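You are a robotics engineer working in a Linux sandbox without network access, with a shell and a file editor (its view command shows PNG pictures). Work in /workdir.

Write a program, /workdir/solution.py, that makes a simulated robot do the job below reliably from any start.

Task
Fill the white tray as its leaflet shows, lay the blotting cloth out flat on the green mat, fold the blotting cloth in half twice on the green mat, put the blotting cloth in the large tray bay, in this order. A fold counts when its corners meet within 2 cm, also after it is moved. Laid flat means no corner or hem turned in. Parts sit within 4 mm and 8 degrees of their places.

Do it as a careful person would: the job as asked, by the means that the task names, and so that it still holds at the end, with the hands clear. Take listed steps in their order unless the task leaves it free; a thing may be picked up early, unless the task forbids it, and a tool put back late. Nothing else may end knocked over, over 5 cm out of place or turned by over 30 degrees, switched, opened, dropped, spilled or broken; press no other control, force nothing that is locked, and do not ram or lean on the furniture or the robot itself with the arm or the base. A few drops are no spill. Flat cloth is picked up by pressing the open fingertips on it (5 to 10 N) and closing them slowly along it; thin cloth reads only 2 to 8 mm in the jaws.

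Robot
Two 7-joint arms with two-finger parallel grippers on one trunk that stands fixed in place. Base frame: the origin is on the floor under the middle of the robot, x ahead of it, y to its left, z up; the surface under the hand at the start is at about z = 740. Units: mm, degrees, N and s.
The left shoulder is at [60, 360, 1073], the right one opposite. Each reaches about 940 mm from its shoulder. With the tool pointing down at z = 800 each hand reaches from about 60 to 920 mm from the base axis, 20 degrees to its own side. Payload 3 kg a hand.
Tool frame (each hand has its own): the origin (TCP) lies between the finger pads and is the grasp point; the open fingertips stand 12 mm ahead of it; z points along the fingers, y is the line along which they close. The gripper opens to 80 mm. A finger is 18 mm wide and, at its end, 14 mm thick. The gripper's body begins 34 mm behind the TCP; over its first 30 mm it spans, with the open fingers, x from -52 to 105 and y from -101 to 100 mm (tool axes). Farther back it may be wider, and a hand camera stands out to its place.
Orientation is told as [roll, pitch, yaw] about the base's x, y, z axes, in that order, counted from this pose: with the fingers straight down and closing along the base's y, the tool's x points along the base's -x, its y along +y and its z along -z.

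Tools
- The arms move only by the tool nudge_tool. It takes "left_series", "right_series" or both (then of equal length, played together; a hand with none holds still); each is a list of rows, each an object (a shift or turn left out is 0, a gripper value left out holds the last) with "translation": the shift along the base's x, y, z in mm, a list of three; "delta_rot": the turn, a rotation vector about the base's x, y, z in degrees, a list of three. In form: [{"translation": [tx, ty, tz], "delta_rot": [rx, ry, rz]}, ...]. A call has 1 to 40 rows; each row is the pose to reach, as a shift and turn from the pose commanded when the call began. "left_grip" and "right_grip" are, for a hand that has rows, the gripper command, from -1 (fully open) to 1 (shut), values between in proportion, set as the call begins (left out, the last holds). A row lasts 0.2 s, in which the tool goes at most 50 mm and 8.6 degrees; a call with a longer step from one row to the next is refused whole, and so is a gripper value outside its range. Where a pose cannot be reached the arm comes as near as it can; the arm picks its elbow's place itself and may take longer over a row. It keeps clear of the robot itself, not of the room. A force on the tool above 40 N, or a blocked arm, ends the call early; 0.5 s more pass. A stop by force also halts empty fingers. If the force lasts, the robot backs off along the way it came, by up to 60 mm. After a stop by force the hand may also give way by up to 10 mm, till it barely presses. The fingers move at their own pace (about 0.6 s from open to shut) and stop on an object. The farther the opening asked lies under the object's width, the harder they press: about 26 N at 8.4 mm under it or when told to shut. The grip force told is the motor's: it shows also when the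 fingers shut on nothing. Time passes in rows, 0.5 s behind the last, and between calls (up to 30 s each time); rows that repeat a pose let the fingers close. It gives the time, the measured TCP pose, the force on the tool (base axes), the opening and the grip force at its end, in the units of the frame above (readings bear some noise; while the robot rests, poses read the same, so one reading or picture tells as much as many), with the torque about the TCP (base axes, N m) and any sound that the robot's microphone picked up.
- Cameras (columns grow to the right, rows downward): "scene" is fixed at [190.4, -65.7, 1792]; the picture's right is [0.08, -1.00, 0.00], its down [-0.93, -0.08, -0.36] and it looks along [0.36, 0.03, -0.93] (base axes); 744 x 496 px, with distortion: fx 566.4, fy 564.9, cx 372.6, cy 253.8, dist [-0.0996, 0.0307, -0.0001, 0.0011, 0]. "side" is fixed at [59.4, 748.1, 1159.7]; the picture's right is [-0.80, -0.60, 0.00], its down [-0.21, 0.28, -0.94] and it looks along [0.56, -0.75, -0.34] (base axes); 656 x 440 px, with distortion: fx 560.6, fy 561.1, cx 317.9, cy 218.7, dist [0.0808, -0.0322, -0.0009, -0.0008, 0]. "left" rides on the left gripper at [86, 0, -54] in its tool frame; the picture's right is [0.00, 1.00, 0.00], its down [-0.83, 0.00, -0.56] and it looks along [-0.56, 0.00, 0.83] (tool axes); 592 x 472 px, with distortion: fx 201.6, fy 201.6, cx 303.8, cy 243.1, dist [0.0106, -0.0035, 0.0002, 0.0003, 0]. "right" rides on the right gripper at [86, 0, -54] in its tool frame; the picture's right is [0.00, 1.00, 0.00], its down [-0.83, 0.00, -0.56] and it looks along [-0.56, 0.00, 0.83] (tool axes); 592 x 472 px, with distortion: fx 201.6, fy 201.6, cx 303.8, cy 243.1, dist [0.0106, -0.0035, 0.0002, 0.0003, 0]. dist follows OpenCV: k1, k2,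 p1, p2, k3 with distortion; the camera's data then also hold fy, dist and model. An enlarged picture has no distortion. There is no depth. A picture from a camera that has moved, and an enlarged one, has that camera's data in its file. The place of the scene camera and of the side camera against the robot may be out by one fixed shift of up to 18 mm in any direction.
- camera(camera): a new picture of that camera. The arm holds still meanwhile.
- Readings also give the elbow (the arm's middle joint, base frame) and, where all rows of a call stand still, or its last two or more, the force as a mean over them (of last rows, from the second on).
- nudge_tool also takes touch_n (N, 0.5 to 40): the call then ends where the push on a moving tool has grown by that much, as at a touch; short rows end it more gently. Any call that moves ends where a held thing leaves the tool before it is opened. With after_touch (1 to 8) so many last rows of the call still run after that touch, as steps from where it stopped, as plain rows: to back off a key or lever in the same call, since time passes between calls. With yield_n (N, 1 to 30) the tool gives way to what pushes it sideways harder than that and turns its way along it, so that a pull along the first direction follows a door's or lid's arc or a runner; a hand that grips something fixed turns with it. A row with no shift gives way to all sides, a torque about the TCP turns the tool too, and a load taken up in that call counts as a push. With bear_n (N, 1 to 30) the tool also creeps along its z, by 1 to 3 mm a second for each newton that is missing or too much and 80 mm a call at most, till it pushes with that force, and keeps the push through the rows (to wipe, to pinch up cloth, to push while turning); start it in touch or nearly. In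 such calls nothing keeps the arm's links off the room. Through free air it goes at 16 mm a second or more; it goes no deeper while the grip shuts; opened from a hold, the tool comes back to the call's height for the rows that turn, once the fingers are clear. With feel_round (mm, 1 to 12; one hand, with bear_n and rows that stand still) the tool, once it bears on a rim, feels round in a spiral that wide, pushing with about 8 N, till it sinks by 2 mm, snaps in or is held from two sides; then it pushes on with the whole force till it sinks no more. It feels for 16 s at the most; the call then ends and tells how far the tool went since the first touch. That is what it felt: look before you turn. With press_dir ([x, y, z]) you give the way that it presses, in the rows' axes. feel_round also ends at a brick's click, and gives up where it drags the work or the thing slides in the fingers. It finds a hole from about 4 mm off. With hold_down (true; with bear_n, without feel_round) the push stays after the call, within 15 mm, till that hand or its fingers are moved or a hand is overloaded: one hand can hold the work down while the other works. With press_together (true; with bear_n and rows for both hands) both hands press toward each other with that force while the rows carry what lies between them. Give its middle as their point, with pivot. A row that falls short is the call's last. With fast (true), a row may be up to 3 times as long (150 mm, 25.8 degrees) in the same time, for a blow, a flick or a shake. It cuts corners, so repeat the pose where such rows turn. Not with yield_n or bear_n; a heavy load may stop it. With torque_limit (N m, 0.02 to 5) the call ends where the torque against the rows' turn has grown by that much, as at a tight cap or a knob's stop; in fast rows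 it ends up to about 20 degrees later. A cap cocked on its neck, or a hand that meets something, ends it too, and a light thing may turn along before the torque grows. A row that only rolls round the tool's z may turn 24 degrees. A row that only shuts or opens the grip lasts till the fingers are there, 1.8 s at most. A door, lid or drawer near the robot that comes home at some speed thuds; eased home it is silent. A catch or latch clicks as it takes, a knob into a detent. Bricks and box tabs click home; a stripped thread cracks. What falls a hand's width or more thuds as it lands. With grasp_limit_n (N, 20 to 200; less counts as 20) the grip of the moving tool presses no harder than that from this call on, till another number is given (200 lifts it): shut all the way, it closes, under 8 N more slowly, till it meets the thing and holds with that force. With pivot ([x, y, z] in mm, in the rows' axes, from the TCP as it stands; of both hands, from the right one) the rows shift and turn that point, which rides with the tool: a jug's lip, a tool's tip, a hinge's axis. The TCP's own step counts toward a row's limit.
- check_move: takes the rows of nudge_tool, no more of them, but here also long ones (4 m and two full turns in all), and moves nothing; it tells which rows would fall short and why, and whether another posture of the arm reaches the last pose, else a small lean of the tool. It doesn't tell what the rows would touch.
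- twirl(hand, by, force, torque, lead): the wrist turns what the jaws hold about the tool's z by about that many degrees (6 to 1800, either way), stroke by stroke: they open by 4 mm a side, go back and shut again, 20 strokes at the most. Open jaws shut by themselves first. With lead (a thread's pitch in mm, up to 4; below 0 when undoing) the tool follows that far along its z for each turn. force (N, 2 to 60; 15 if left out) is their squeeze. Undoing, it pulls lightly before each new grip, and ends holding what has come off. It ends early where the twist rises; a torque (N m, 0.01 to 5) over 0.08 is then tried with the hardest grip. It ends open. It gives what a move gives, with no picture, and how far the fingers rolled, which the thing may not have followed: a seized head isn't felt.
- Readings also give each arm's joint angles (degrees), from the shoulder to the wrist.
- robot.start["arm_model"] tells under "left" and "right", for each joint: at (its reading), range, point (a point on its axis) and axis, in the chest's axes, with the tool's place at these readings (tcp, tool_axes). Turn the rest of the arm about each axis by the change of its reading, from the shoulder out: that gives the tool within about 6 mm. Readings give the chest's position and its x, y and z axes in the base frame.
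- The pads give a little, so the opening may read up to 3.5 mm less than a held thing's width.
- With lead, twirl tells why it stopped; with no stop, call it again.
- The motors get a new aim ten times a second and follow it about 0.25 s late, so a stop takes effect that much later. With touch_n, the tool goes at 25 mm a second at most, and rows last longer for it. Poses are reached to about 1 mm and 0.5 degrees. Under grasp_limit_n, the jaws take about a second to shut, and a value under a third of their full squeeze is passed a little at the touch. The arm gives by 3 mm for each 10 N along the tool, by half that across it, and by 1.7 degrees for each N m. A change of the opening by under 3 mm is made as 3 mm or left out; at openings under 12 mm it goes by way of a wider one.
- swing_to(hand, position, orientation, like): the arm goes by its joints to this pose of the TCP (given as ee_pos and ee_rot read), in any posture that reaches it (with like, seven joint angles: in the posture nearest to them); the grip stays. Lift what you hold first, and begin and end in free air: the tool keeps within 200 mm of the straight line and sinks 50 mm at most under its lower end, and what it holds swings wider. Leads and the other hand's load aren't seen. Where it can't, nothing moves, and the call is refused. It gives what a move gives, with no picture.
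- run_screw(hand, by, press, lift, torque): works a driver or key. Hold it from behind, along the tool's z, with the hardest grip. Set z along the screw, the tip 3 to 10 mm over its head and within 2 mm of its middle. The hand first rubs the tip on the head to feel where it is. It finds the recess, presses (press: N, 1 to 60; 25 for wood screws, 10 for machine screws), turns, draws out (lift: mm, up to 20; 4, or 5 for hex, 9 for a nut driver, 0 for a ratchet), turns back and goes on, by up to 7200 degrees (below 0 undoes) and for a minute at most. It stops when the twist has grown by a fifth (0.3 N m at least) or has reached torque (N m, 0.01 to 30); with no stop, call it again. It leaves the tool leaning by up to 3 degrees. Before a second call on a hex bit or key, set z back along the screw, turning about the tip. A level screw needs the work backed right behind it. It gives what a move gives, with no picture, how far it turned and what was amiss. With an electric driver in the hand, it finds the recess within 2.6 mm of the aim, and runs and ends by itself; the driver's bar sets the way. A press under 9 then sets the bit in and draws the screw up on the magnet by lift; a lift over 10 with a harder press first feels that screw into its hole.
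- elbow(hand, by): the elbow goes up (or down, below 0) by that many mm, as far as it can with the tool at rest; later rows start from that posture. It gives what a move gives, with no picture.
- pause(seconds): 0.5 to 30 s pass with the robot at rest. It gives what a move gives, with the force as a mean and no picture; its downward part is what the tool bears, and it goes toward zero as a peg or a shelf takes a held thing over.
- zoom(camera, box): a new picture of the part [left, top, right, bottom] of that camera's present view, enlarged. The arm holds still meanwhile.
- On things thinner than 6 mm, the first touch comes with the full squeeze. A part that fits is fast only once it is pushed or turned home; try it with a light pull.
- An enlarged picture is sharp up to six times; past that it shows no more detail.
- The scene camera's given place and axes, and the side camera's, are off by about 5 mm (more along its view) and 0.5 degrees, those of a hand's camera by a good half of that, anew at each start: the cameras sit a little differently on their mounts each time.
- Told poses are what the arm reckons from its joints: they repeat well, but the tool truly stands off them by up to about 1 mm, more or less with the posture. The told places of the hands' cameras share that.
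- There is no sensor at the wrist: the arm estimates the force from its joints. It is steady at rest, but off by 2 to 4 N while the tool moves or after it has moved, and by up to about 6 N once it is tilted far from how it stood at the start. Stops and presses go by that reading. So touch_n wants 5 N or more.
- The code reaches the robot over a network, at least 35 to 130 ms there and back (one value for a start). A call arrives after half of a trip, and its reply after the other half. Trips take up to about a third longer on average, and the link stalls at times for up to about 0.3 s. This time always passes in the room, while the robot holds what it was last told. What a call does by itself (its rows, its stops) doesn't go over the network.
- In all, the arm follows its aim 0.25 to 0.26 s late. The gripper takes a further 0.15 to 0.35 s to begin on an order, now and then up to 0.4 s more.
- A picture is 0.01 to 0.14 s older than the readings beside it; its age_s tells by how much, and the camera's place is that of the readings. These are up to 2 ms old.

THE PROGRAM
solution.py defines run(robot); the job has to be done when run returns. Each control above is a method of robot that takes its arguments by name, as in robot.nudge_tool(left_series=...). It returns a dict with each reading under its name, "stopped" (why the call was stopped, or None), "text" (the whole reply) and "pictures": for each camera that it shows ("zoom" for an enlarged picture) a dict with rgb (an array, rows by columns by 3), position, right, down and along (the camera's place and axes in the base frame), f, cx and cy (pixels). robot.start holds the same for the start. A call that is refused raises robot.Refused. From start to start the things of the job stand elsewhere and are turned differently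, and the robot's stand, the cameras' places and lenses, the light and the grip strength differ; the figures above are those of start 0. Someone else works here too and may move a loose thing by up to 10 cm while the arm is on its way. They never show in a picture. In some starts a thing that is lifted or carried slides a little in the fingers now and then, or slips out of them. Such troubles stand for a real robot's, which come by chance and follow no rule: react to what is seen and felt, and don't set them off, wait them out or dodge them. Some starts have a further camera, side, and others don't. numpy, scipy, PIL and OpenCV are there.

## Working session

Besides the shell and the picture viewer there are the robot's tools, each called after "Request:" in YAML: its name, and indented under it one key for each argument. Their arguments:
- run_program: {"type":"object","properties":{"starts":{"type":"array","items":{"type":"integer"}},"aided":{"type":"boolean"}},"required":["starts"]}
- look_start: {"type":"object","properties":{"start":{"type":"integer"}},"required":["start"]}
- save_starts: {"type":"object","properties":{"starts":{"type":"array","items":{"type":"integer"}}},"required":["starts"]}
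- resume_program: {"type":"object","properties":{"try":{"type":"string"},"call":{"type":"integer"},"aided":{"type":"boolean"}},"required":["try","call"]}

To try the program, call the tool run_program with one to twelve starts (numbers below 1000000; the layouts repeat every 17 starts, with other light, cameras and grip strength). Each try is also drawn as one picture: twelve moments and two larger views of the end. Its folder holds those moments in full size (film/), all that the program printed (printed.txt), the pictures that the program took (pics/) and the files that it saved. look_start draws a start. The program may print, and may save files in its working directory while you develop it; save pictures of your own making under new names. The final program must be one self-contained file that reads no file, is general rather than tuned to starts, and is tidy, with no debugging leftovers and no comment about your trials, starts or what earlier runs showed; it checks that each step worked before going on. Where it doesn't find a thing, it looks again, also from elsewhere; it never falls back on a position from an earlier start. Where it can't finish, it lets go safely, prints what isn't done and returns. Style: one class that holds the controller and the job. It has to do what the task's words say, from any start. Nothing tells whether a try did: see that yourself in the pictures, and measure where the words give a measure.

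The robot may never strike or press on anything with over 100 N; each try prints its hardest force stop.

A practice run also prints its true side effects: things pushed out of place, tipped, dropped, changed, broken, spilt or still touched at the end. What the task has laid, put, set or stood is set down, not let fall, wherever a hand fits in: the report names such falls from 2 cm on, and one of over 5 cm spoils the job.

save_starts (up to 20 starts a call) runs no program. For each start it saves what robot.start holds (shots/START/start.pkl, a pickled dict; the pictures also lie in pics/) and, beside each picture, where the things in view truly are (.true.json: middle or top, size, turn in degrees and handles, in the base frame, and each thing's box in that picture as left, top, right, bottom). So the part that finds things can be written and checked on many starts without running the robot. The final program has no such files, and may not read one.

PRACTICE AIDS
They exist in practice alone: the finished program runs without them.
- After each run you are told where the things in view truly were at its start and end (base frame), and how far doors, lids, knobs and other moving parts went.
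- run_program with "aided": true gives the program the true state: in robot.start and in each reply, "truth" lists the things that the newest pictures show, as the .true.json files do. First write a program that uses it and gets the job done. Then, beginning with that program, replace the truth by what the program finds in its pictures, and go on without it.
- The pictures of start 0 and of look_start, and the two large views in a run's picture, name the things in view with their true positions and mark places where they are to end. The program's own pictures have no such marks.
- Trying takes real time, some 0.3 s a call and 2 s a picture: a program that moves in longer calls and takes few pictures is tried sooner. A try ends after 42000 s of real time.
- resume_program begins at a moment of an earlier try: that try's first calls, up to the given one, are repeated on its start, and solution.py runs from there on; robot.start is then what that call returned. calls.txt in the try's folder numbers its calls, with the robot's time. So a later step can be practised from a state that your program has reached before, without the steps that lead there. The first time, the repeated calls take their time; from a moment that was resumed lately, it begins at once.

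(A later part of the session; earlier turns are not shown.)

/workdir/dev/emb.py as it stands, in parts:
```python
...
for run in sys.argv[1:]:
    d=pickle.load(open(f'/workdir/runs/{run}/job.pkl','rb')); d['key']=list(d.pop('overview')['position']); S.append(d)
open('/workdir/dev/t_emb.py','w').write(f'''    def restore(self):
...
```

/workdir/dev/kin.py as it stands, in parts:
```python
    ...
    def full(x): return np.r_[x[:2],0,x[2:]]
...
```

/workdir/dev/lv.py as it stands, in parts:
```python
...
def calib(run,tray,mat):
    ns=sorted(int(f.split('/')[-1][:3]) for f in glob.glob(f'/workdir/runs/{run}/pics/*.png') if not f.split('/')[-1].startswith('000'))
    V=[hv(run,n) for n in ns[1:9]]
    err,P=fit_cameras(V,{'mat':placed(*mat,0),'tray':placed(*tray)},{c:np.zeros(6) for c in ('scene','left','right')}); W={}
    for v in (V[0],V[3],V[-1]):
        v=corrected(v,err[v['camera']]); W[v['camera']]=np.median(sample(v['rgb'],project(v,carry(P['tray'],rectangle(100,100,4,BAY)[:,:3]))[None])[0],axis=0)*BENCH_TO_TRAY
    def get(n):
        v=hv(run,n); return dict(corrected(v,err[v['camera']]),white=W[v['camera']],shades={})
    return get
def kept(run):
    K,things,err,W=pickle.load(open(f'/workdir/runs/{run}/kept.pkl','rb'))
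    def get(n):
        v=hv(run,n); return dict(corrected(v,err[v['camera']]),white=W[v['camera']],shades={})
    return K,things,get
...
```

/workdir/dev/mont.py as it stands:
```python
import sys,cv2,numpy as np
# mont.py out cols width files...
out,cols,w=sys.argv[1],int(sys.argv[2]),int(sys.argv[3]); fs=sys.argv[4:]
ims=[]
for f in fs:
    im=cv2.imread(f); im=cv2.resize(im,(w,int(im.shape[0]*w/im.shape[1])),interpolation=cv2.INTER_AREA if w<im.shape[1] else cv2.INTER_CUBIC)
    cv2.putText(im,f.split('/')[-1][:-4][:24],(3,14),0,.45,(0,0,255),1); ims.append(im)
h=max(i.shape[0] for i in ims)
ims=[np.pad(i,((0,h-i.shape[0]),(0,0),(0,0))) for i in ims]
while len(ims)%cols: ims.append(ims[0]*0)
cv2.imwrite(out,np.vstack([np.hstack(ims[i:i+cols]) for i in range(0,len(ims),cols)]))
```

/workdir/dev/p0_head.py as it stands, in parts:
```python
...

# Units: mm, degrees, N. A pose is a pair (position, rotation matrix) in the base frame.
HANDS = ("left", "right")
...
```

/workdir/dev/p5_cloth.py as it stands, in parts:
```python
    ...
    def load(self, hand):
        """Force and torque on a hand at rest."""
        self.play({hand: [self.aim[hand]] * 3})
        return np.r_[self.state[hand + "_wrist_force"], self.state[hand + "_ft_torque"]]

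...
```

Request:
run_program:
  starts: [0,1,2,3,5,7,9,10,12,13,14,15]
  aided: true

```text
start 0: the program ran to its end; ended at 256 s after 138 calls; force stops 0; side effects: none; picture: runs/050_start0/film.png
truly, at the start (base frame, mm): build-up tray middle [523.0, 42.0, 752.0], turned 110.0 degrees; welled mixing plate middle [729.0, 245.0, 747.0], turned 1.0 degrees; rinsing cup middle [709.0, 353.0, 765.0], turned -118.0 degrees; build-up brush middle [740.0, 14.0, 763.0], turned -89.0 degrees; blotting cloth middle [522.0, 296.0, 742.0], its own corners [[376.0, 333.0, 741.0], [398.0, 206.0, 741.0], [655.0, 198.0, 741.0], [606.0, 227.0, 752.0]], 59% lying open; green mat top [555.0, -255.0, 740.0], turned -90.0 degrees; large tray bay top [472.0, 24.0, 744.0], turned 110.0 degrees; premolar section middle [800.0, -103.0, 762.0], turned -90.0 degrees; premolar die middle [800.0, -144.0, 760.0], turned -90.0 degrees; wooden brush rest middle [739.0, 27.0, 752.0], turned -89.0 degrees; incisor section middle [801.0, -186.0, 763.0], turned -90.0 degrees; molar die middle [800.0, -228.0, 760.0], turned -90.0 degrees; double molar section middle [845.0, -102.0, 762.0], turned -90.0 degrees; canine die middle [845.0, -144.0, 760.0], turned -90.0 degrees; single molar section middle [845.0, -186.0, 762.0], turned -90.0 degrees
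truly, at the end (base frame, mm): build-up tray middle [522.0, 34.0, 752.0], turned 110.0 degrees; welled mixing plate middle [729.0, 245.0, 747.0], turned 1.0 degrees; rinsing cup middle [709.0, 353.0, 765.0], turned -118.0 degrees; build-up brush middle [740.0, 14.0, 763.0], turned -89.0 degrees; blotting cloth middle [405.0, 41.0, 757.0], its own corners [[348.0, 74.0, 746.0], [425.0, 87.0, 746.0], [361.0, 72.0, 772.0], [346.0, 74.0, 788.0]], 20% lying open; green mat top [555.0, -255.0, 740.0], turned -90.0 degrees; large tray bay top [471.0, 16.0, 744.0], turned 110.0 degrees
S 1 0.98 1.008 [98,92,90,92] z 746.0
S 2 [0,5,3] [-2,-6,3] [281,135,277,137]
lv -8 V ('P', 6) w 12.9 hi -5 [13,71,47],[24,69,31] | lo -5 [4,59,11],[16,59,3] | rel -36 [6,55,11],[14,58,4] | un -42 [35,43,12],[43,40,4] | un -95 [29,50,9],[37,50,4] | 
S 0 GAP 62 [[3,4,2],[29,50,9],[37,50,4]] [79,157,17,131] 763.0
cloth share 0.64
S 0 GAP 90 [[-77,-13,0],[-79,-13,42],[-64,-15,26]] [133,108,92,140] 788.0

start 1: the program ran to its end; ended at 299 s after 141 calls; force stops 0; side effects: none; picture: runs/050_start1/film.png
truly, at the start (base frame, mm): build-up tray middle [572.0, -49.0, 752.0], turned -157.0 degrees; welled mixing plate middle [748.0, 207.0, 747.0], turned -87.0 degrees; rinsing cup middle [746.0, 304.0, 765.0], turned 85.0 degrees; build-up brush middle [816.0, 158.0, 744.0], turned 83.0 degrees; blotting cloth middle [567.0, 256.0, 742.0], its own corners [[418.0, 282.0, 741.0], [450.0, 156.0, 741.0], [707.0, 168.0, 741.0], [656.0, 193.0, 752.0]], 60% lying open; green mat top [605.0, -305.0, 740.0], turned -90.0 degrees; large tray bay top [593.0, -99.0, 744.0], turned -157.0 degrees; premolar section middle [850.0, -153.0, 762.0], turned -90.0 degrees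; premolar die middle [850.0, -194.0, 760.0], turned -90.0 degrees; incisor section middle [851.0, -236.0, 763.0], turned -90.0 degrees; molar die middle [850.0, -278.0, 760.0], turned -90.0 degrees; double molar section middle [895.0, -152.0, 762.0], turned -90.0 degrees; canine die middle [895.0, -194.0, 760.0], turned -90.0 degrees; single molar section middle [895.0, -236.0, 762.0], turned -90.0 degrees; wooden brush rest middle [781.0, 74.0, 752.0], turned -101.0 degrees; die rack middle [895.0, -215.0, 753.0], turned -90.0 degrees
truly, at the end (base frame, mm): build-up tray middle [584.0, -17.0, 752.0], turned -172.0 degrees; welled mixing plate middle [748.0, 207.0, 747.0], turned -87.0 degrees; rinsing cup middle [746.0, 304.0, 765.0], turned 85.0 degrees; build-up brush middle [816.0, 158.0, 744.0], turned 83.0 degrees; blotting cloth middle [588.0, -84.0, 752.0], its own corners [[546.0, -122.0, 745.0], [534.0, -172.0, 745.0], [520.0, -174.0, 745.0], [595.0, -158.0, 745.0]], 30% lying open; green mat top [605.0, -305.0, 740.0], turned -90.0 degrees; large tray bay top [592.0, -70.0, 744.0], turned -172.0 degrees
S 0 0.84 0.853 [100,93,73,107] z 764.0
S 0 [57,-8,1] [24,-16,6] [276,162,276,147]
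lv -18 lv -9 V ('P', 20) w 8.8 hi -5 [107,-13,57],[46,70,44] | lo -3 [101,-16,13],[50,66,2] | rel -3 [90,-24,8],[46,62,0] | un 1 [61,-24,0],[32,-24,0] | un 3 [61,-23,0],[29,-22,0] | 
S 0 GAP 65 [[55,-14,1],[61,-23,0],[29,-22,0]] [123,177,125,159] 761.0
S 4 GAP 77 [[12,50,0],[61,14,0],[-14,-2,0]] [134,164,127,161] 773.0

start 2: the program ran to its end; ended at 308 s after 158 calls; force stops 0; side effects: none; picture: runs/050_start2/film.png
truly, at the start (base frame, mm): build-up tray middle [582.0, -47.0, 752.0], turned 15.0 degrees; welled mixing plate middle [757.0, 234.0, 747.0], turned -91.0 degrees; rinsing cup middle [817.0, 324.0, 765.0], turned -179.0 degrees; build-up brush middle [823.0, 192.0, 744.0], turned -97.0 degrees; blotting cloth middle [572.0, 246.0, 742.0], its own corners [[426.0, 283.0, 741.0], [448.0, 156.0, 741.0], [705.0, 148.0, 741.0], [656.0, 177.0, 752.0]], 59% lying open; green mat top [605.0, -305.0, 740.0], turned -90.0 degrees; large tray bay top [568.0, 5.0, 744.0], turned 15.0 degrees; incisor section middle [851.0, -236.0, 763.0], turned -90.0 degrees; premolar die middle [850.0, -194.0, 760.0], turned -90.0 degrees; molar die middle [850.0, -278.0, 760.0], turned -90.0 degrees; premolar section middle [850.0, -153.0, 762.0], turned -90.0 degrees; single molar section middle [895.0, -236.0, 762.0], turned -90.0 degrees; canine die middle [895.0, -194.0, 760.0], turned -90.0 degrees; canine section middle [895.0, -278.0, 763.0], turned -90.0 degrees; double molar section middle [895.0, -152.0, 762.0], turned -90.0 degrees; die rack middle [895.0, -215.0, 753.0], turned -90.0 degrees
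truly, at the end (base frame, mm): build-up tray middle [583.0, -32.0, 752.0], turned 1.0 degrees; welled mixing plate middle [757.0, 234.0, 747.0], turned -91.0 degrees; rinsing cup middle [817.0, 324.0, 765.0], turned -179.0 degrees; build-up brush middle [823.0, 192.0, 744.0], turned -97.0 degrees; blotting cloth middle [578.0, 17.0, 748.0], its own corners [[519.0, -48.0, 750.0], [526.0, -59.0, 745.0], [510.0, -59.0, 748.0], [535.0, -66.0, 748.0]], 29% lying open; green mat top [605.0, -305.0, 740.0], turned -90.0 degrees; large tray bay top [583.0, 22.0, 744.0], turned 1.0 degrees
S 0 0.94 0.959 [98,92,92,98] z 757.0
S 2 [-2,13,0] [21,8,-8] [272,134,279,142]
lv 14 lv -4 V ('C', 10) w 2.6 top 0 [51,175,86],[25,186,70] | lo 1 [38,73,2],[4,78,14] | rel 0 [20,-11,0],[-5,6,0] | un 2 [19,-11,0],[-8,6,0] | un 4 [20,-10,0],[-8,6,0] | 
S 3 GAP 33 [[-2,14,0],[20,-10,0],[-8,6,0]] [127,150,131,147] 760.0
S 4 GAP 26 [[-7,11,5],[9,-7,3],[-16,0,3]] [130,142,138,151] 765.0

start 3: the program ran to its end; ended at 269 s after 136 calls; force stops 1, the hardest at 48 N; side effects: none; picture: runs/050_start3/film.png
truly, at the start (base frame, mm): build-up tray middle [418.0, -139.0, 752.0], turned 174.0 degrees; welled mixing plate middle [666.0, 179.0, 747.0], turned 90.0 degrees; rinsing cup middle [685.0, 291.0, 765.0], turned 95.0 degrees; build-up brush middle [669.0, 133.0, 759.0], turned 117.0 degrees; blotting cloth middle [404.0, 193.0, 743.0], its own corners [[260.0, 232.0, 741.0], [279.0, 105.0, 741.0], [535.0, 93.0, 741.0], [487.0, 123.0, 752.0]], 59% lying open; green mat top [455.0, -355.0, 740.0], turned -90.0 degrees; large tray bay top [413.0, -193.0, 744.0], turned 174.0 degrees; wooden brush rest middle [645.0, -23.0, 752.0], turned -90.0 degrees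; premolar section middle [700.0, -203.0, 762.0], turned -90.0 degrees; premolar die middle [700.0, -244.0, 760.0], turned -90.0 degrees; incisor section middle [701.0, -286.0, 763.0], turned -90.0 degrees; molar die middle [700.0, -328.0, 760.0], turned -90.0 degrees; double molar section middle [745.0, -202.0, 762.0], turned -90.0 degrees; canine die middle [745.0, -244.0, 760.0], turned -90.0 degrees; single molar section middle [745.0, -286.0, 762.0], turned -90.0 degrees; build-up tray leaflet middle [865.0, 75.0, 873.0], turned -96.0 degrees
truly, at the end (base frame, mm): build-up tray middle [419.0, -95.0, 752.0], turned 180.0 degrees; welled mixing plate middle [666.0, 179.0, 747.0], turned 90.0 degrees; rinsing cup middle [685.0, 291.0, 765.0], turned 95.0 degrees; build-up brush middle [669.0, 133.0, 759.0], turned 117.0 degrees; blotting cloth middle [395.0, -164.0, 750.0], its own corners [[351.0, -229.0, 745.0], [333.0, -205.0, 745.0], [333.0, -245.0, 745.0], [325.0, -244.0, 745.0]], 29% lying open; green mat top [455.0, -355.0, 740.0], turned -90.0 degrees; large tray bay top [418.0, -149.0, 744.0], turned 180.0 degrees; ball nut middle [535.0, -727.0, 752.0], turned -90.0 degrees; ball nut middle [535.0, -593.0, 752.0], turned -90.0 degrees; joint cover middle [602.0, -727.0, 747.0], turned -90.0 degrees; joint cover middle [602.0, -593.0, 747.0], turned -90.0 degrees
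S 0 0.98 0.989 [98,93,87,90] z 759.0
S 2 [1,-1,1] [-3,-9,3] [278,137,271,132]
lv -1 V ('C', 24) w 3.2 top -3 [24,161,91],[43,161,90] | lo -2 [9,46,11],[26,51,2] | rel -2 [-2,-28,0],[7,-31,0] | un -1 [-4,-27,0],[6,-31,0] | un 2 [-4,-27,0],[6,-30,1] | 
S 0 GAP 31 [[1,1,1],[-4,-27,0],[6,-30,1]] [147,135,150,139] 761.0
STOP ['grip', 'shut_on_cloth', 'put_away', 'run'] stopped in row 1 (right hand): the force 236.6
S 4 GAP 40 [[18,-24,0],[-8,-39,0],[0,-40,0]] [148,133,155,137] 766.0

start 5: the program ran to its end; ended at 250 s after 122 calls; force stops 0; side effects: none; picture: runs/050_start5/film.png
truly, at the start (base frame, mm): build-up tray middle [523.0, -11.0, 752.0], turned 85.0 degrees; welled mixing plate middle [746.0, 240.0, 747.0], turned -90.0 degrees; rinsing cup middle [715.0, 365.0, 765.0], turned -61.0 degrees; build-up brush middle [758.0, 158.0, 753.0], turned -81.0 degrees; blotting cloth middle [522.0, 296.0, 742.0], its own corners [[376.0, 333.0, 741.0], [398.0, 206.0, 741.0], [655.0, 198.0, 741.0], [606.0, 227.0, 752.0]], 59% lying open; green mat top [555.0, -255.0, 740.0], turned -90.0 degrees; large tray bay top [470.0, -6.0, 744.0], turned 85.0 degrees; premolar section middle [800.0, -103.0, 762.0], turned -90.0 degrees; premolar die middle [800.0, -144.0, 760.0], turned -90.0 degrees; build-up tray leaflet middle [894.0, 176.0, 873.0], turned -88.0 degrees; wooden brush rest middle [745.0, 77.0, 752.0], turned -90.0 degrees; incisor section middle [801.0, -186.0, 763.0], turned -90.0 degrees; molar die middle [800.0, -228.0, 760.0], turned -90.0 degrees; double molar section middle [845.0, -102.0, 762.0], turned -90.0 degrees; canine die middle [845.0, -144.0, 760.0], turned -90.0 degrees; single molar section middle [845.0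, -186.0, 762.0], turned -90.0 degrees
truly, at the end (base frame, mm): build-up tray middle [523.0, -11.0, 752.0], turned 85.0 degrees; welled mixing plate middle [746.0, 240.0, 747.0], turned -90.0 degrees; rinsing cup middle [715.0, 365.0, 765.0], turned -61.0 degrees; build-up brush middle [758.0, 158.0, 753.0], turned -81.0 degrees; blotting cloth middle [466.0, -10.0, 749.0], its own corners [[405.0, -38.0, 745.0], [403.0, -55.0, 745.0], [374.0, -72.0, 745.0], [408.0, -96.0, 749.0]], 31% lying open; green mat top [555.0, -255.0, 740.0], turned -90.0 degrees; large tray bay top [470.0, -6.0, 744.0], turned 85.0 degrees
S 0 0.87 0.891 [103,93,93,87] z 763.0
S 0 [-10,24,1] [41,15,3] [279,118,273,146]
lv -5 V ('P', 6) w 3.3 hi -2 [46,72,78],[15,97,44] | lo -2 [45,72,30],[-3,67,2] | rel -10 [27,72,3],[-7,69,3] | un -6 [32,-32,2],[-8,-10,0] | un -4 [31,-31,2],[-8,-10,0] | 
S 0 GAP 69 [[-9,25,0],[31,-31,2],[-8,-10,0]] [135,152,146,138] 763.0
S 4 GAP 58 [[2,17,0],[5,-41,4],[-29,-17,0]] [142,143,121,143] 771.0

start 7: the program ran to its end; ended at 276 s after 142 calls; force stops 0; side effects: none; picture: runs/050_start7/film.png
truly, at the start (base frame, mm): build-up tray middle [591.0, -134.0, 752.0], turned -156.0 degrees; welled mixing plate middle [820.0, 153.0, 747.0], turned 34.0 degrees; rinsing cup middle [709.0, 309.0, 765.0], turned 28.0 degrees; build-up brush middle [838.0, -40.0, 763.0], turned -116.0 degrees; blotting cloth middle [555.0, 192.0, 743.0], its own corners [[409.0, 230.0, 741.0], [431.0, 101.0, 741.0], [688.0, 95.0, 741.0], [638.0, 123.0, 753.0]], 59% lying open; green mat top [605.0, -355.0, 740.0], turned -90.0 degrees; large tray bay top [614.0, -183.0, 744.0], turned -156.0 degrees; premolar die middle [850.0, -244.0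, 760.0], turned -90.0 degrees; premolar section middle [850.0, -203.0, 762.0], turned -90.0 degrees; incisor section middle [851.0, -286.0, 763.0], turned -90.0 degrees; molar die middle [850.0, -328.0, 760.0], turned -90.0 degrees; canine die middle [895.0, -244.0, 760.0], turned -90.0 degrees; double molar section middle [895.0, -202.0, 762.0], turned -90.0 degrees; single molar section middle [895.0, -286.0, 762.0], turned -90.0 degrees; die rack middle [895.0, -265.0, 753.0], turned -90.0 degrees; canine section middle [895.0, -328.0, 763.0], turned -90.0 degrees
truly, at the end (base frame, mm): build-up tray middle [591.0, -90.0, 752.0], turned -176.0 degrees; welled mixing plate middle [820.0, 153.0, 747.0], turned 34.0 degrees; rinsing cup middle [709.0, 309.0, 765.0], turned 28.0 degrees; build-up brush middle [838.0, -40.0, 763.0], turned -116.0 degrees; blotting cloth middle [591.0, -155.0, 753.0], its own corners [[520.0, -210.0, 745.0], [525.0, -216.0, 745.0], [549.0, -126.0, 745.0], [550.0, -215.0, 762.0]], 24% lying open; green mat top [605.0, -355.0, 740.0], turned -90.0 degrees; large tray bay top [595.0, -144.0, 744.0], turned -176.0 degrees
S 0 0.9 0.926 [101,93,92,99] z 764.0
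S 2 [-4,14,2] [22,4,4] [278,132,278,138]
lv 12 lv -23 lv -4 V ('P', 20) w 8.6 hi -1 [26,36,54],[-16,73,-1] | lo -1 [26,26,5],[-16,72,-2] | rel -3 [27,31,1],[-12,70,-1] | un -1 [34,0,26],[-20,83,-1] | un 1 [34,-6,26],[-23,83,-1] | 
S 0 GAP 109 [[-3,13,3],[34,-6,26],[-23,83,-1]] [151,132,118,139] 768.0
S 4 GAP 93 [[-5,6,0],[25,1,17],[24,90,0]] [124,130,109,142] 786.0

start 9: the program ran to its end; ended at 277 s after 144 calls; force stops 0; side effects: none; picture: runs/050_start9/film.png
truly, at the start (base frame, mm): build-up tray middle [577.0, -73.0, 752.0], turned -14.0 degrees; welled mixing plate middle [812.0, 237.0, 747.0], turned -107.0 degrees; rinsing cup middle [778.0, 344.0, 765.0], turned -141.0 degrees; build-up brush middle [847.0, 148.0, 744.0], turned 91.0 degrees; blotting cloth middle [562.0, 254.0, 742.0], its own corners [[421.0, 309.0, 741.0], [428.0, 179.0, 741.0], [682.0, 142.0, 741.0], [638.0, 176.0, 752.0]], 59% lying open; green mat top [605.0, -305.0, 740.0], turned -90.0 degrees; large tray bay top [591.0, -20.0, 744.0], turned -14.0 degrees; premolar section middle [850.0, -153.0, 762.0], turned -90.0 degrees; premolar die middle [850.0, -194.0, 760.0], turned -90.0 degrees; incisor section middle [851.0, -236.0, 763.0], turned -90.0 degrees; molar die middle [850.0, -278.0, 760.0], turned -90.0 degrees; wooden brush rest middle [795.0, 27.0, 752.0], turned -90.0 degrees; double molar section middle [895.0, -152.0, 762.0], turned -90.0 degrees; canine die middle [895.0, -194.0, 760.0], turned -90.0 degrees; single molar section middle [895.0, -236.0, 762.0], turned -90.0 degrees; die rack middle [895.0, -215.0, 753.0], turned -90.0 degrees
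truly, at the end (base frame, mm): build-up tray middle [578.0, -33.0, 752.0], turned 1.0 degrees; welled mixing plate middle [812.0, 237.0, 747.0], turned -107.0 degrees; rinsing cup middle [778.0, 344.0, 765.0], turned -141.0 degrees; build-up brush middle [847.0, 148.0, 744.0], turned 91.0 degrees; blotting cloth middle [572.0, 20.0, 748.0], its own corners [[545.0, -29.0, 746.0], [519.0, -41.0, 745.0], [491.0, -63.0, 745.0], [516.0, -69.0, 745.0]], 34% lying open; green mat top [605.0, -305.0, 740.0], turned -90.0 degrees; large tray bay top [577.0, 21.0, 744.0], turned 1.0 degrees
S 0 0.87 0.88 [98,93,94,109] z 765.0
cloth share 0.71
S 2 [24,7,1] [24,1,3] [277,145,277,144]
lv 7 lv -3 V ('C', 10) w 2.9 top -1 [49,154,100],[39,178,76] | lo 0 [62,66,25],[28,76,5] | rel -24 [56,72,2],[27,80,4] | un -20 [50,56,2],[20,63,3] | un -16 [22,-44,0],[0,-29,0] | 
S 0 GAP 51 [[22,7,1],[22,-44,0],[0,-29,0]] [154,143,139,146] 754.0
cloth share 0.72
S 4 GAP 64 [[26,12,1],[-3,-28,0],[-28,-22,0]] [137,144,166,156] 765.0

start 10: the program ran to its end; ended at 270 s after 134 calls; force stops 1, the hardest at 43 N; side effects: none; picture: runs/050_start10/film.png
truly, at the start (base frame, mm): build-up tray middle [529.0, -44.0, 752.0], turned 89.0 degrees; welled mixing plate middle [750.0, 101.0, 747.0], turned -105.0 degrees; rinsing cup middle [703.0, 217.0, 765.0], turned 73.0 degrees; build-up brush middle [779.0, 215.0, 744.0], turned 101.0 degrees; blotting cloth middle [522.0, 196.0, 742.0], its own corners [[376.0, 233.0, 741.0], [398.0, 106.0, 741.0], [655.0, 98.0, 741.0], [606.0, 127.0, 752.0]], 59% lying open; green mat top [555.0, -355.0, 740.0], turned -90.0 degrees; large tray bay top [475.0, -43.0, 744.0], turned 89.0 degrees; premolar section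 middle [800.0, -203.0, 762.0], turned -90.0 degrees; premolar die middle [800.0, -244.0, 760.0], turned -90.0 degrees; wooden brush rest middle [745.0, -23.0, 752.0], turned -90.0 degrees; incisor section middle [801.0, -286.0, 763.0], turned -90.0 degrees; molar die middle [800.0, -328.0, 760.0], turned -90.0 degrees
truly, at the end (base frame, mm): build-up tray middle [516.0, -63.0, 752.0], turned 89.0 degrees; welled mixing plate middle [750.0, 101.0, 747.0], turned -105.0 degrees; rinsing cup middle [703.0, 217.0, 765.0], turned 73.0 degrees; build-up brush middle [779.0, 215.0, 744.0], turned 101.0 degrees; blotting cloth middle [467.0, -58.0, 748.0], its own corners [[396.0, -113.0, 745.0], [398.0, -110.0, 745.0], [388.0, -117.0, 751.0], [387.0, -117.0, 745.0]], 27% lying open; green mat top [555.0, -355.0, 740.0], turned -90.0 degrees; large tray bay top [462.0, -62.0, 744.0], turned 89.0 degrees
S 1 0.98 1.003 [98,95,88,94] z 749.0
S 2 [1,3,1] [-7,-6,-2] [273,138,278,136]
lv -2 V ('C', 24) w 3.6 top 0 [26,160,89],[40,164,87] | lo 0 [11,39,23],[20,51,14] | rel -2 [4,-21,0],[9,-17,4] | un 0 [4,-21,0],[9,-17,2] | un 3 [4,-20,0],[8,-17,1] | 
S 3 GAP 23 [[1,3,1],[4,-20,0],[8,-17,1]] [145,134,148,138] 755.0
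STOP ['grip', 'shut_on_cloth', 'put_away', 'run'] stopped in row 1 (right hand): the force 239.2
S 4 GAP 14 [[-2,-3,0],[-11,-7,0],[-10,-7,6]] [138,146,123,139] 762.0

start 12: the program ran to its end; ended at 276 s after 138 calls; force stops 0; side effects: none; picture: runs/050_start12/film.png
truly, at the start (base frame, mm): build-up tray middle [508.0, 62.0, 752.0], turned 163.0 degrees; welled mixing plate middle [711.0, 270.0, 747.0], turned 176.0 degrees; rinsing cup middle [763.0, 403.0, 765.0], turned -57.0 degrees; build-up brush middle [771.0, 117.0, 763.0], turned -108.0 degrees; blotting cloth middle [500.0, 361.0, 743.0], its own corners [[359.0, 408.0, 741.0], [371.0, 277.0, 741.0], [625.0, 253.0, 741.0], [578.0, 286.0, 752.0]], 60% lying open; green mat top [555.0, -205.0, 740.0], turned -90.0 degrees; large tray bay top [492.0, 10.0, 744.0], turned 163.0 degrees; incisor section middle [801.0, -136.0, 763.0], turned -90.0 degrees; premolar die middle [800.0, -94.0, 760.0], turned -90.0 degrees; molar die middle [800.0, -178.0, 760.0], turned -90.0 degrees; premolar section middle [800.0, -53.0, 762.0], turned -90.0 degrees; single molar section middle [845.0, -136.0, 762.0], turned -90.0 degrees; canine die middle [845.0, -94.0, 760.0], turned -90.0 degrees; canine section middle [845.0, -178.0, 763.0], turned -90.0 degrees; double molar section middle [845.0, -52.0, 762.0], turned -90.0 degrees; die rack middle [845.0, -115.0, 753.0], turned -90.0 degrees
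truly, at the end (base frame, mm): build-up tray middle [509.0, 80.0, 752.0], turned 173.0 degrees; welled mixing plate middle [711.0, 270.0, 747.0], turned 176.0 degrees; rinsing cup middle [763.0, 403.0, 765.0], turned -57.0 degrees; build-up brush middle [771.0, 117.0, 763.0], turned -108.0 degrees; blotting cloth middle [431.0, -26.0, 757.0], its own corners [[367.0, -42.0, 756.0], [404.0, -39.0, 745.0], [415.0, -86.0, 741.0], [448.0, -109.0, 741.0]], 23% lying open; green mat top [555.0, -205.0, 740.0], turned -90.0 degrees; large tray bay top [502.0, 27.0, 744.0], turned 173.0 degrees
S 0 0.89 0.908 [100,93,92,93] z 764.0
cloth share 0.73
S 0 [-4,27,1] [42,10,3] [279,132,274,151]
lv -1 V ('P', 6) w 2.9 hi 0 [50,83,56],[8,89,33] | lo -2 [45,77,3],[1,76,8] | rel -26 [53,71,2],[16,78,8] | un -64 [69,60,2],[32,76,8] | un -111 [54,75,1],[15,82,7] | 
S 0 GAP 92 [[2,27,1],[54,75,1],[15,82,7]] [54,153,29,146] 770.0
cloth share 0.66
S 0 GAP 106 [[-37,-3,11],[44,-70,-4],[11,-47,-4]] [101,162,127,54] 791.0

start 13: the program ran to its end; ended at 259 s after 133 calls; force stops 0; side effects: none; picture: runs/050_start13/film.png
truly, at the start (base frame, mm): build-up tray middle [472.0, 48.0, 752.0], turned 28.0 degrees; welled mixing plate middle [705.0, 303.0, 747.0], turned -78.0 degrees; rinsing cup middle [669.0, 415.0, 765.0], turned -75.0 degrees; build-up brush middle [733.0, 176.0, 744.0], turned 84.0 degrees; blotting cloth middle [481.0, 355.0, 742.0], its own corners [[337.0, 399.0, 741.0], [354.0, 270.0, 741.0], [610.0, 251.0, 741.0], [562.0, 282.0, 752.0]], 60% lying open; green mat top [505.0, -205.0, 740.0], turned -90.0 degrees; large tray bay top [447.0, 95.0, 744.0], turned 28.0 degrees; wooden brush rest middle [695.0, 127.0, 752.0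], turned -90.0 degrees; build-up tray leaflet middle [870.0, 233.0, 873.0], turned -91.0 degrees
truly, at the end (base frame, mm): build-up tray middle [472.0, 72.0, 752.0], turned 9.0 degrees; welled mixing plate middle [705.0, 303.0, 747.0], turned -78.0 degrees; rinsing cup middle [669.0, 415.0, 765.0], turned -75.0 degrees; build-up brush middle [733.0, 176.0, 744.0], turned 84.0 degrees; blotting cloth middle [434.0, 80.0, 751.0], its own corners [[380.0, 27.0, 767.0], [378.0, 48.0, 746.0], [370.0, 9.0, 752.0], [390.0, 14.0, 763.0]], 24% lying open; green mat top [505.0, -205.0, 740.0], turned -90.0 degrees; large tray bay top [464.0, 125.0, 744.0], turned 9.0 degrees; ball nut middle [585.0, -577.0, 752.0], turned -90.0 degrees
S 0 0.88 0.891 [96,90,92,88] z 763.0
S 0 [-1,16,3] [37,1,5] [281,115,272,144]
lv 0 V ('P', 20) w 6.0 hi -2 [49,52,82],[17,75,43] | lo -6 [31,48,28],[3,66,3] | rel -10 [26,46,30],[-3,64,2] | un -7 [35,-35,5],[-4,-17,0] | un -4 [35,-35,4],[-4,-17,0] | 
S 0 GAP 60 [[1,14,1],[35,-35,4],[-4,-17,0]] [140,146,147,146] 761.0
S 0 GAP 40 [[2,-21,21],[12,-34,17],[-8,-39,6]] [136,130,120,131] 773.0

start 14: the program ran to its end; ended at 219 s after 109 calls; force stops 1, the hardest at 49 N; side effects: bu cloth is still touched; picture: runs/050_start14/film.png
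truly, at the start (base frame, mm): build-up tray middle [515.0, -18.0, 752.0], turned -90.0 degrees; welled mixing plate middle [719.0, 164.0, 747.0], turned -109.0 degrees; rinsing cup middle [754.0, 265.0, 765.0], turned 149.0 degrees; build-up brush middle [743.0, -4.0, 763.0], turned -84.0 degrees; blotting cloth middle [537.0, 209.0, 743.0], its own corners [[391.0, 241.0, 741.0], [417.0, 114.0, 741.0], [672.0, 116.0, 741.0], [624.0, 144.0, 752.0]], 60% lying open; green mat top [555.0, -355.0, 740.0], turned -90.0 degrees; large tray bay top [569.0, -18.0, 744.0], turned -90.0 degrees; premolar die middle [800.0, -244.0, 760.0], turned -90.0 degrees; incisor section middle [801.0, -286.0, 763.0], turned -90.0 degrees; premolar section middle [800.0, -203.0, 762.0], turned -90.0 degrees; molar die middle [800.0, -328.0, 760.0], turned -90.0 degrees; single molar section middle [845.0, -286.0, 762.0], turned -90.0 degrees; canine die middle [845.0, -244.0, 760.0], turned -90.0 degrees; double molar section middle [845.0, -202.0, 762.0], turned -90.0 degrees; canine section middle [845.0, -328.0, 763.0], turned -90.0 degrees; die rack middle [845.0, -265.0, 753.0], turned -90.0 degrees
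truly, at the end (base frame, mm): build-up tray middle [515.0, -18.0, 752.0], turned -90.0 degrees; welled mixing plate middle [719.0, 164.0, 747.0], turned -109.0 degrees; rinsing cup middle [754.0, 265.0, 765.0], turned 149.0 degrees; build-up brush middle [743.0, -4.0, 763.0], turned -84.0 degrees; blotting cloth middle [490.0, -386.0, 744.0], its own corners [[437.0, -443.0, 741.0], [407.0, -431.0, 740.0], [429.0, -460.0, 743.0], [453.0, -464.0, 741.0]], 29% lying open; green mat top [555.0, -355.0, 740.0], turned -90.0 degrees; large tray bay top [569.0, -18.0, 744.0], turned -90.0 degrees; ball nut middle [635.0, -593.0, 752.0], turned -90.0 degrees; joint cover middle [702.0, -593.0, 747.0], turned -90.0 degrees; ball nut middle [635.0, -727.0, 752.0], turned -90.0 degrees; upper articulator frame middle [697.0, -660.0, 745.0], turned -90.0 degrees; molar die middle [800.0, -328.0, 760.0], turned -90.0 degrees; joint cover middle [702.0, -727.0, 747.0], turned -90.0 degrees; incisor section middle [801.0, -286.0, 763.0], turned -90.0 degrees; numbered cast base middle [840.0, -460.0, 757.0], turned -90.0 degrees; premolar die middle [800.0, -244.0, 760.0], turned -90.0 degrees
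S 0 0.94 0.963 [98,93,88,92] z 754.0
S 2 [31,-9,0] [-5,-20,0] [278,150,276,133]
lv 0 V ('C', 10) w 10.4 top 0 [26,113,90],[35,137,84] | lo 0 [38,26,20],[38,59,28] | rel 2 [41,-17,9],[26,12,36] | un 4 [41,-23,3],[25,-28,8] | un 6 [46,-33,0],[22,-29,1] | 
S 3 GAP 57 [[30,-12,0],[46,-33,0],[22,-29,1]] [147,134,139,139] 761.0
STOP ['press', 'put_away', 'run', 'run'] stopped in row 7 (right hand): the force 219.2
something stopped the hands on their way down

start 15: the program ran to its end; ended at 265 s after 131 calls; force stops 0; side effects: none; picture: runs/050_start15/film.png
truly, at the start (base frame, mm): build-up tray middle [574.0, -115.0, 752.0], turned 2.0 degrees; welled mixing plate middle [762.0, 104.0, 753.0], turned 171.0 degrees; rinsing cup middle [727.0, 219.0, 765.0], turned -79.0 degrees; build-up brush middle [784.0, 53.0, 745.0], turned 76.0 degrees; blotting cloth middle [504.0, 161.0, 743.0], its own corners [[359.0, 203.0, 741.0], [377.0, 74.0, 741.0], [633.0, 59.0, 741.0], [585.0, 90.0, 753.0]], 60% lying open; green mat top [555.0, -405.0, 740.0], turned -90.0 degrees; large tray bay top [572.0, -61.0, 744.0], turned 2.0 degrees; premolar die middle [800.0, -294.0, 760.0], turned -90.0 degrees; incisor section middle [801.0, -336.0, 763.0], turned -90.0 degrees; premolar section middle [800.0, -252.0, 762.0], turned -90.0 degrees; molar die middle [800.0, -378.0, 760.0], turned -90.0 degrees; single molar section middle [845.0, -336.0, 762.0], turned -90.0 degrees; canine die middle [845.0, -294.0, 760.0], turned -90.0 degrees; double molar section middle [845.0, -252.0, 762.0], turned -90.0 degrees; canine section middle [845.0, -378.0, 763.0], turned -90.0 degrees; wooden brush rest middle [739.0, -85.0, 752.0], turned -95.0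 degrees
truly, at the end (base frame, mm): build-up tray middle [574.0, -115.0, 752.0], turned 2.0 degrees; welled mixing plate middle [762.0, 104.0, 753.0], turned 171.0 degrees; rinsing cup middle [727.0, 219.0, 765.0], turned -79.0 degrees; build-up brush middle [784.0, 53.0, 745.0], turned 76.0 degrees; blotting cloth middle [556.0, -97.0, 751.0], its own corners [[533.0, -158.0, 750.0], [499.0, -164.0, 756.0], [508.0, -126.0, 757.0], [525.0, -147.0, 745.0]], 26% lying open; green mat top [555.0, -405.0, 740.0], turned -90.0 degrees; large tray bay top [572.0, -61.0, 744.0], turned 2.0 degrees
S 0 0.88 0.876 [103,92,82,70] z 762.0
S 2 [38,-19,0] [13,-26,7] [276,143,272,136]
lv -4 V ('C', 24) w 2.5 top 0 [22,108,121],[74,170,88] | lo -2 [39,-31,26],[52,63,9] | rel -45 [26,-42,-1],[37,62,3] | un -51 [4,-49,-1],[61,38,4] | un -115 [11,-39,0],[53,51,4] | 
S 0 GAP 99 [[31,-27,0],[11,-39,0],[53,51,4]] [76,174,33,151] 770.0
cloth share 0.65
S 4 GAP 41 [[34,6,-6],[26,17,-11],[9,38,1]] [98,135,149,134] 778.0
```

```bash
cd /workdir
for s in 0 1 5 7 12 13 2 9 15; do ls runs/050_start$s/pics | grep zoom.png | tail -4 | head -1 | sed "s|^|runs/050_start$s/pics/|"; done > /tmp/l; python3 dev/mont.py /tmp/a.png 3 480 $(cat /tmp/l)
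```

```text
(no output)
```

View /tmp/a.png

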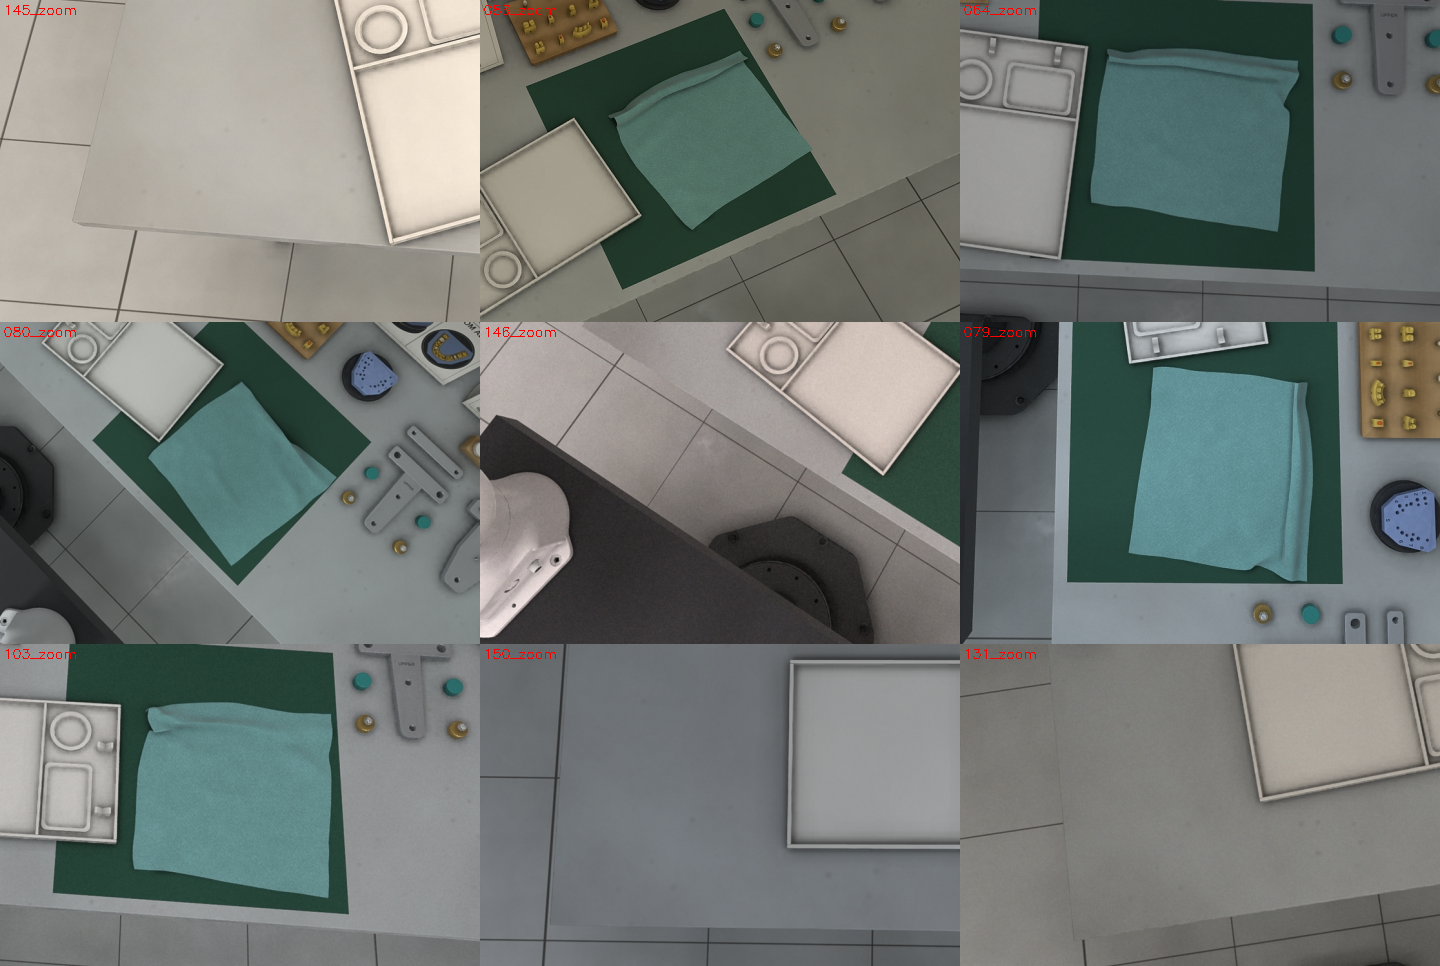

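```bash
cd /workdir && cat > dev/topv.py <<'E'
# topv.py out stage cols run... : top view (rectified) of the zoom taken after that stage (0 flat,1 strip,2 packet,3 bay)
import sys,json,glob,pickle,cv2,numpy as np
out,stage,cols=sys.argv[1],int(sys.argv[2]),int(sys.argv[3]); ims=[]
for run in sys.argv[4:]:
    d='/workdir/runs/'+run; kept=pickle.load(open(d+'/kept.pkl','rb'))[0]
    if stage>=len(kept): continue
    o=kept[stage][1]; mid=(o.min(0)+o.max(0))/2; half=max(110,(o.max(0)-o.min(0)).max()/2+20)
    fs=sorted(glob.glob(d+'/pics/*.png')); sc=[i for i,f in enumerate(fs) if f.endswith('scene.png') and fs[i-1].endswith('zoom.png')]
    if stage>=len(sc): continue
    i=sc[stage]-1; best=None
    n=420; g=np.linspace(half,-half,n); P=np.stack([*np.meshgrid(mid[0]+g,mid[1]+g,indexing='ij'),np.full((n,n),742.)],-1); im=np.zeros((n,n,3),np.uint8)
    for f in fs[i::-1][:5]:
        if not f.endswith('zoom.png'): break
        j=json.load(open(f[:-4]+'.json')); q=(P-j['position'])@np.c_[j['right'],j['down'],j['along']]
        u=(q[...,0]/q[...,2]*j['f']+j['cx']).astype('f'); v=(q[...,1]/q[...,2]*j['f']+j['cy']).astype('f')
        r=cv2.remap(cv2.imread(f),u,v,cv2.INTER_LINEAR); im=np.where(im.sum(2,keepdims=True)==0,r,im)
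    im=np.clip(im*(170/np.percentile(im[n//2-40:n//2+40,n//2-40:n//2+40,1],70).clip(60)),0,255).astype(np.uint8)
    cv2.putText(im,run[4:],(3,14),0,.5,(0,0,255),1); ims.append(im)
while len(ims)%cols: ims.append(ims[0]*0)
cv2.imwrite(out,np.vstack([np.hstack(ims[i:i+cols]) for i in range(0,len(ims),cols)]))
E
python3 dev/topv.py /tmp/a.png 0 4 050_start{0,1,2,5,7,9,12,13,14,15} 048_start{48,46}
```

```text
(no output)
```

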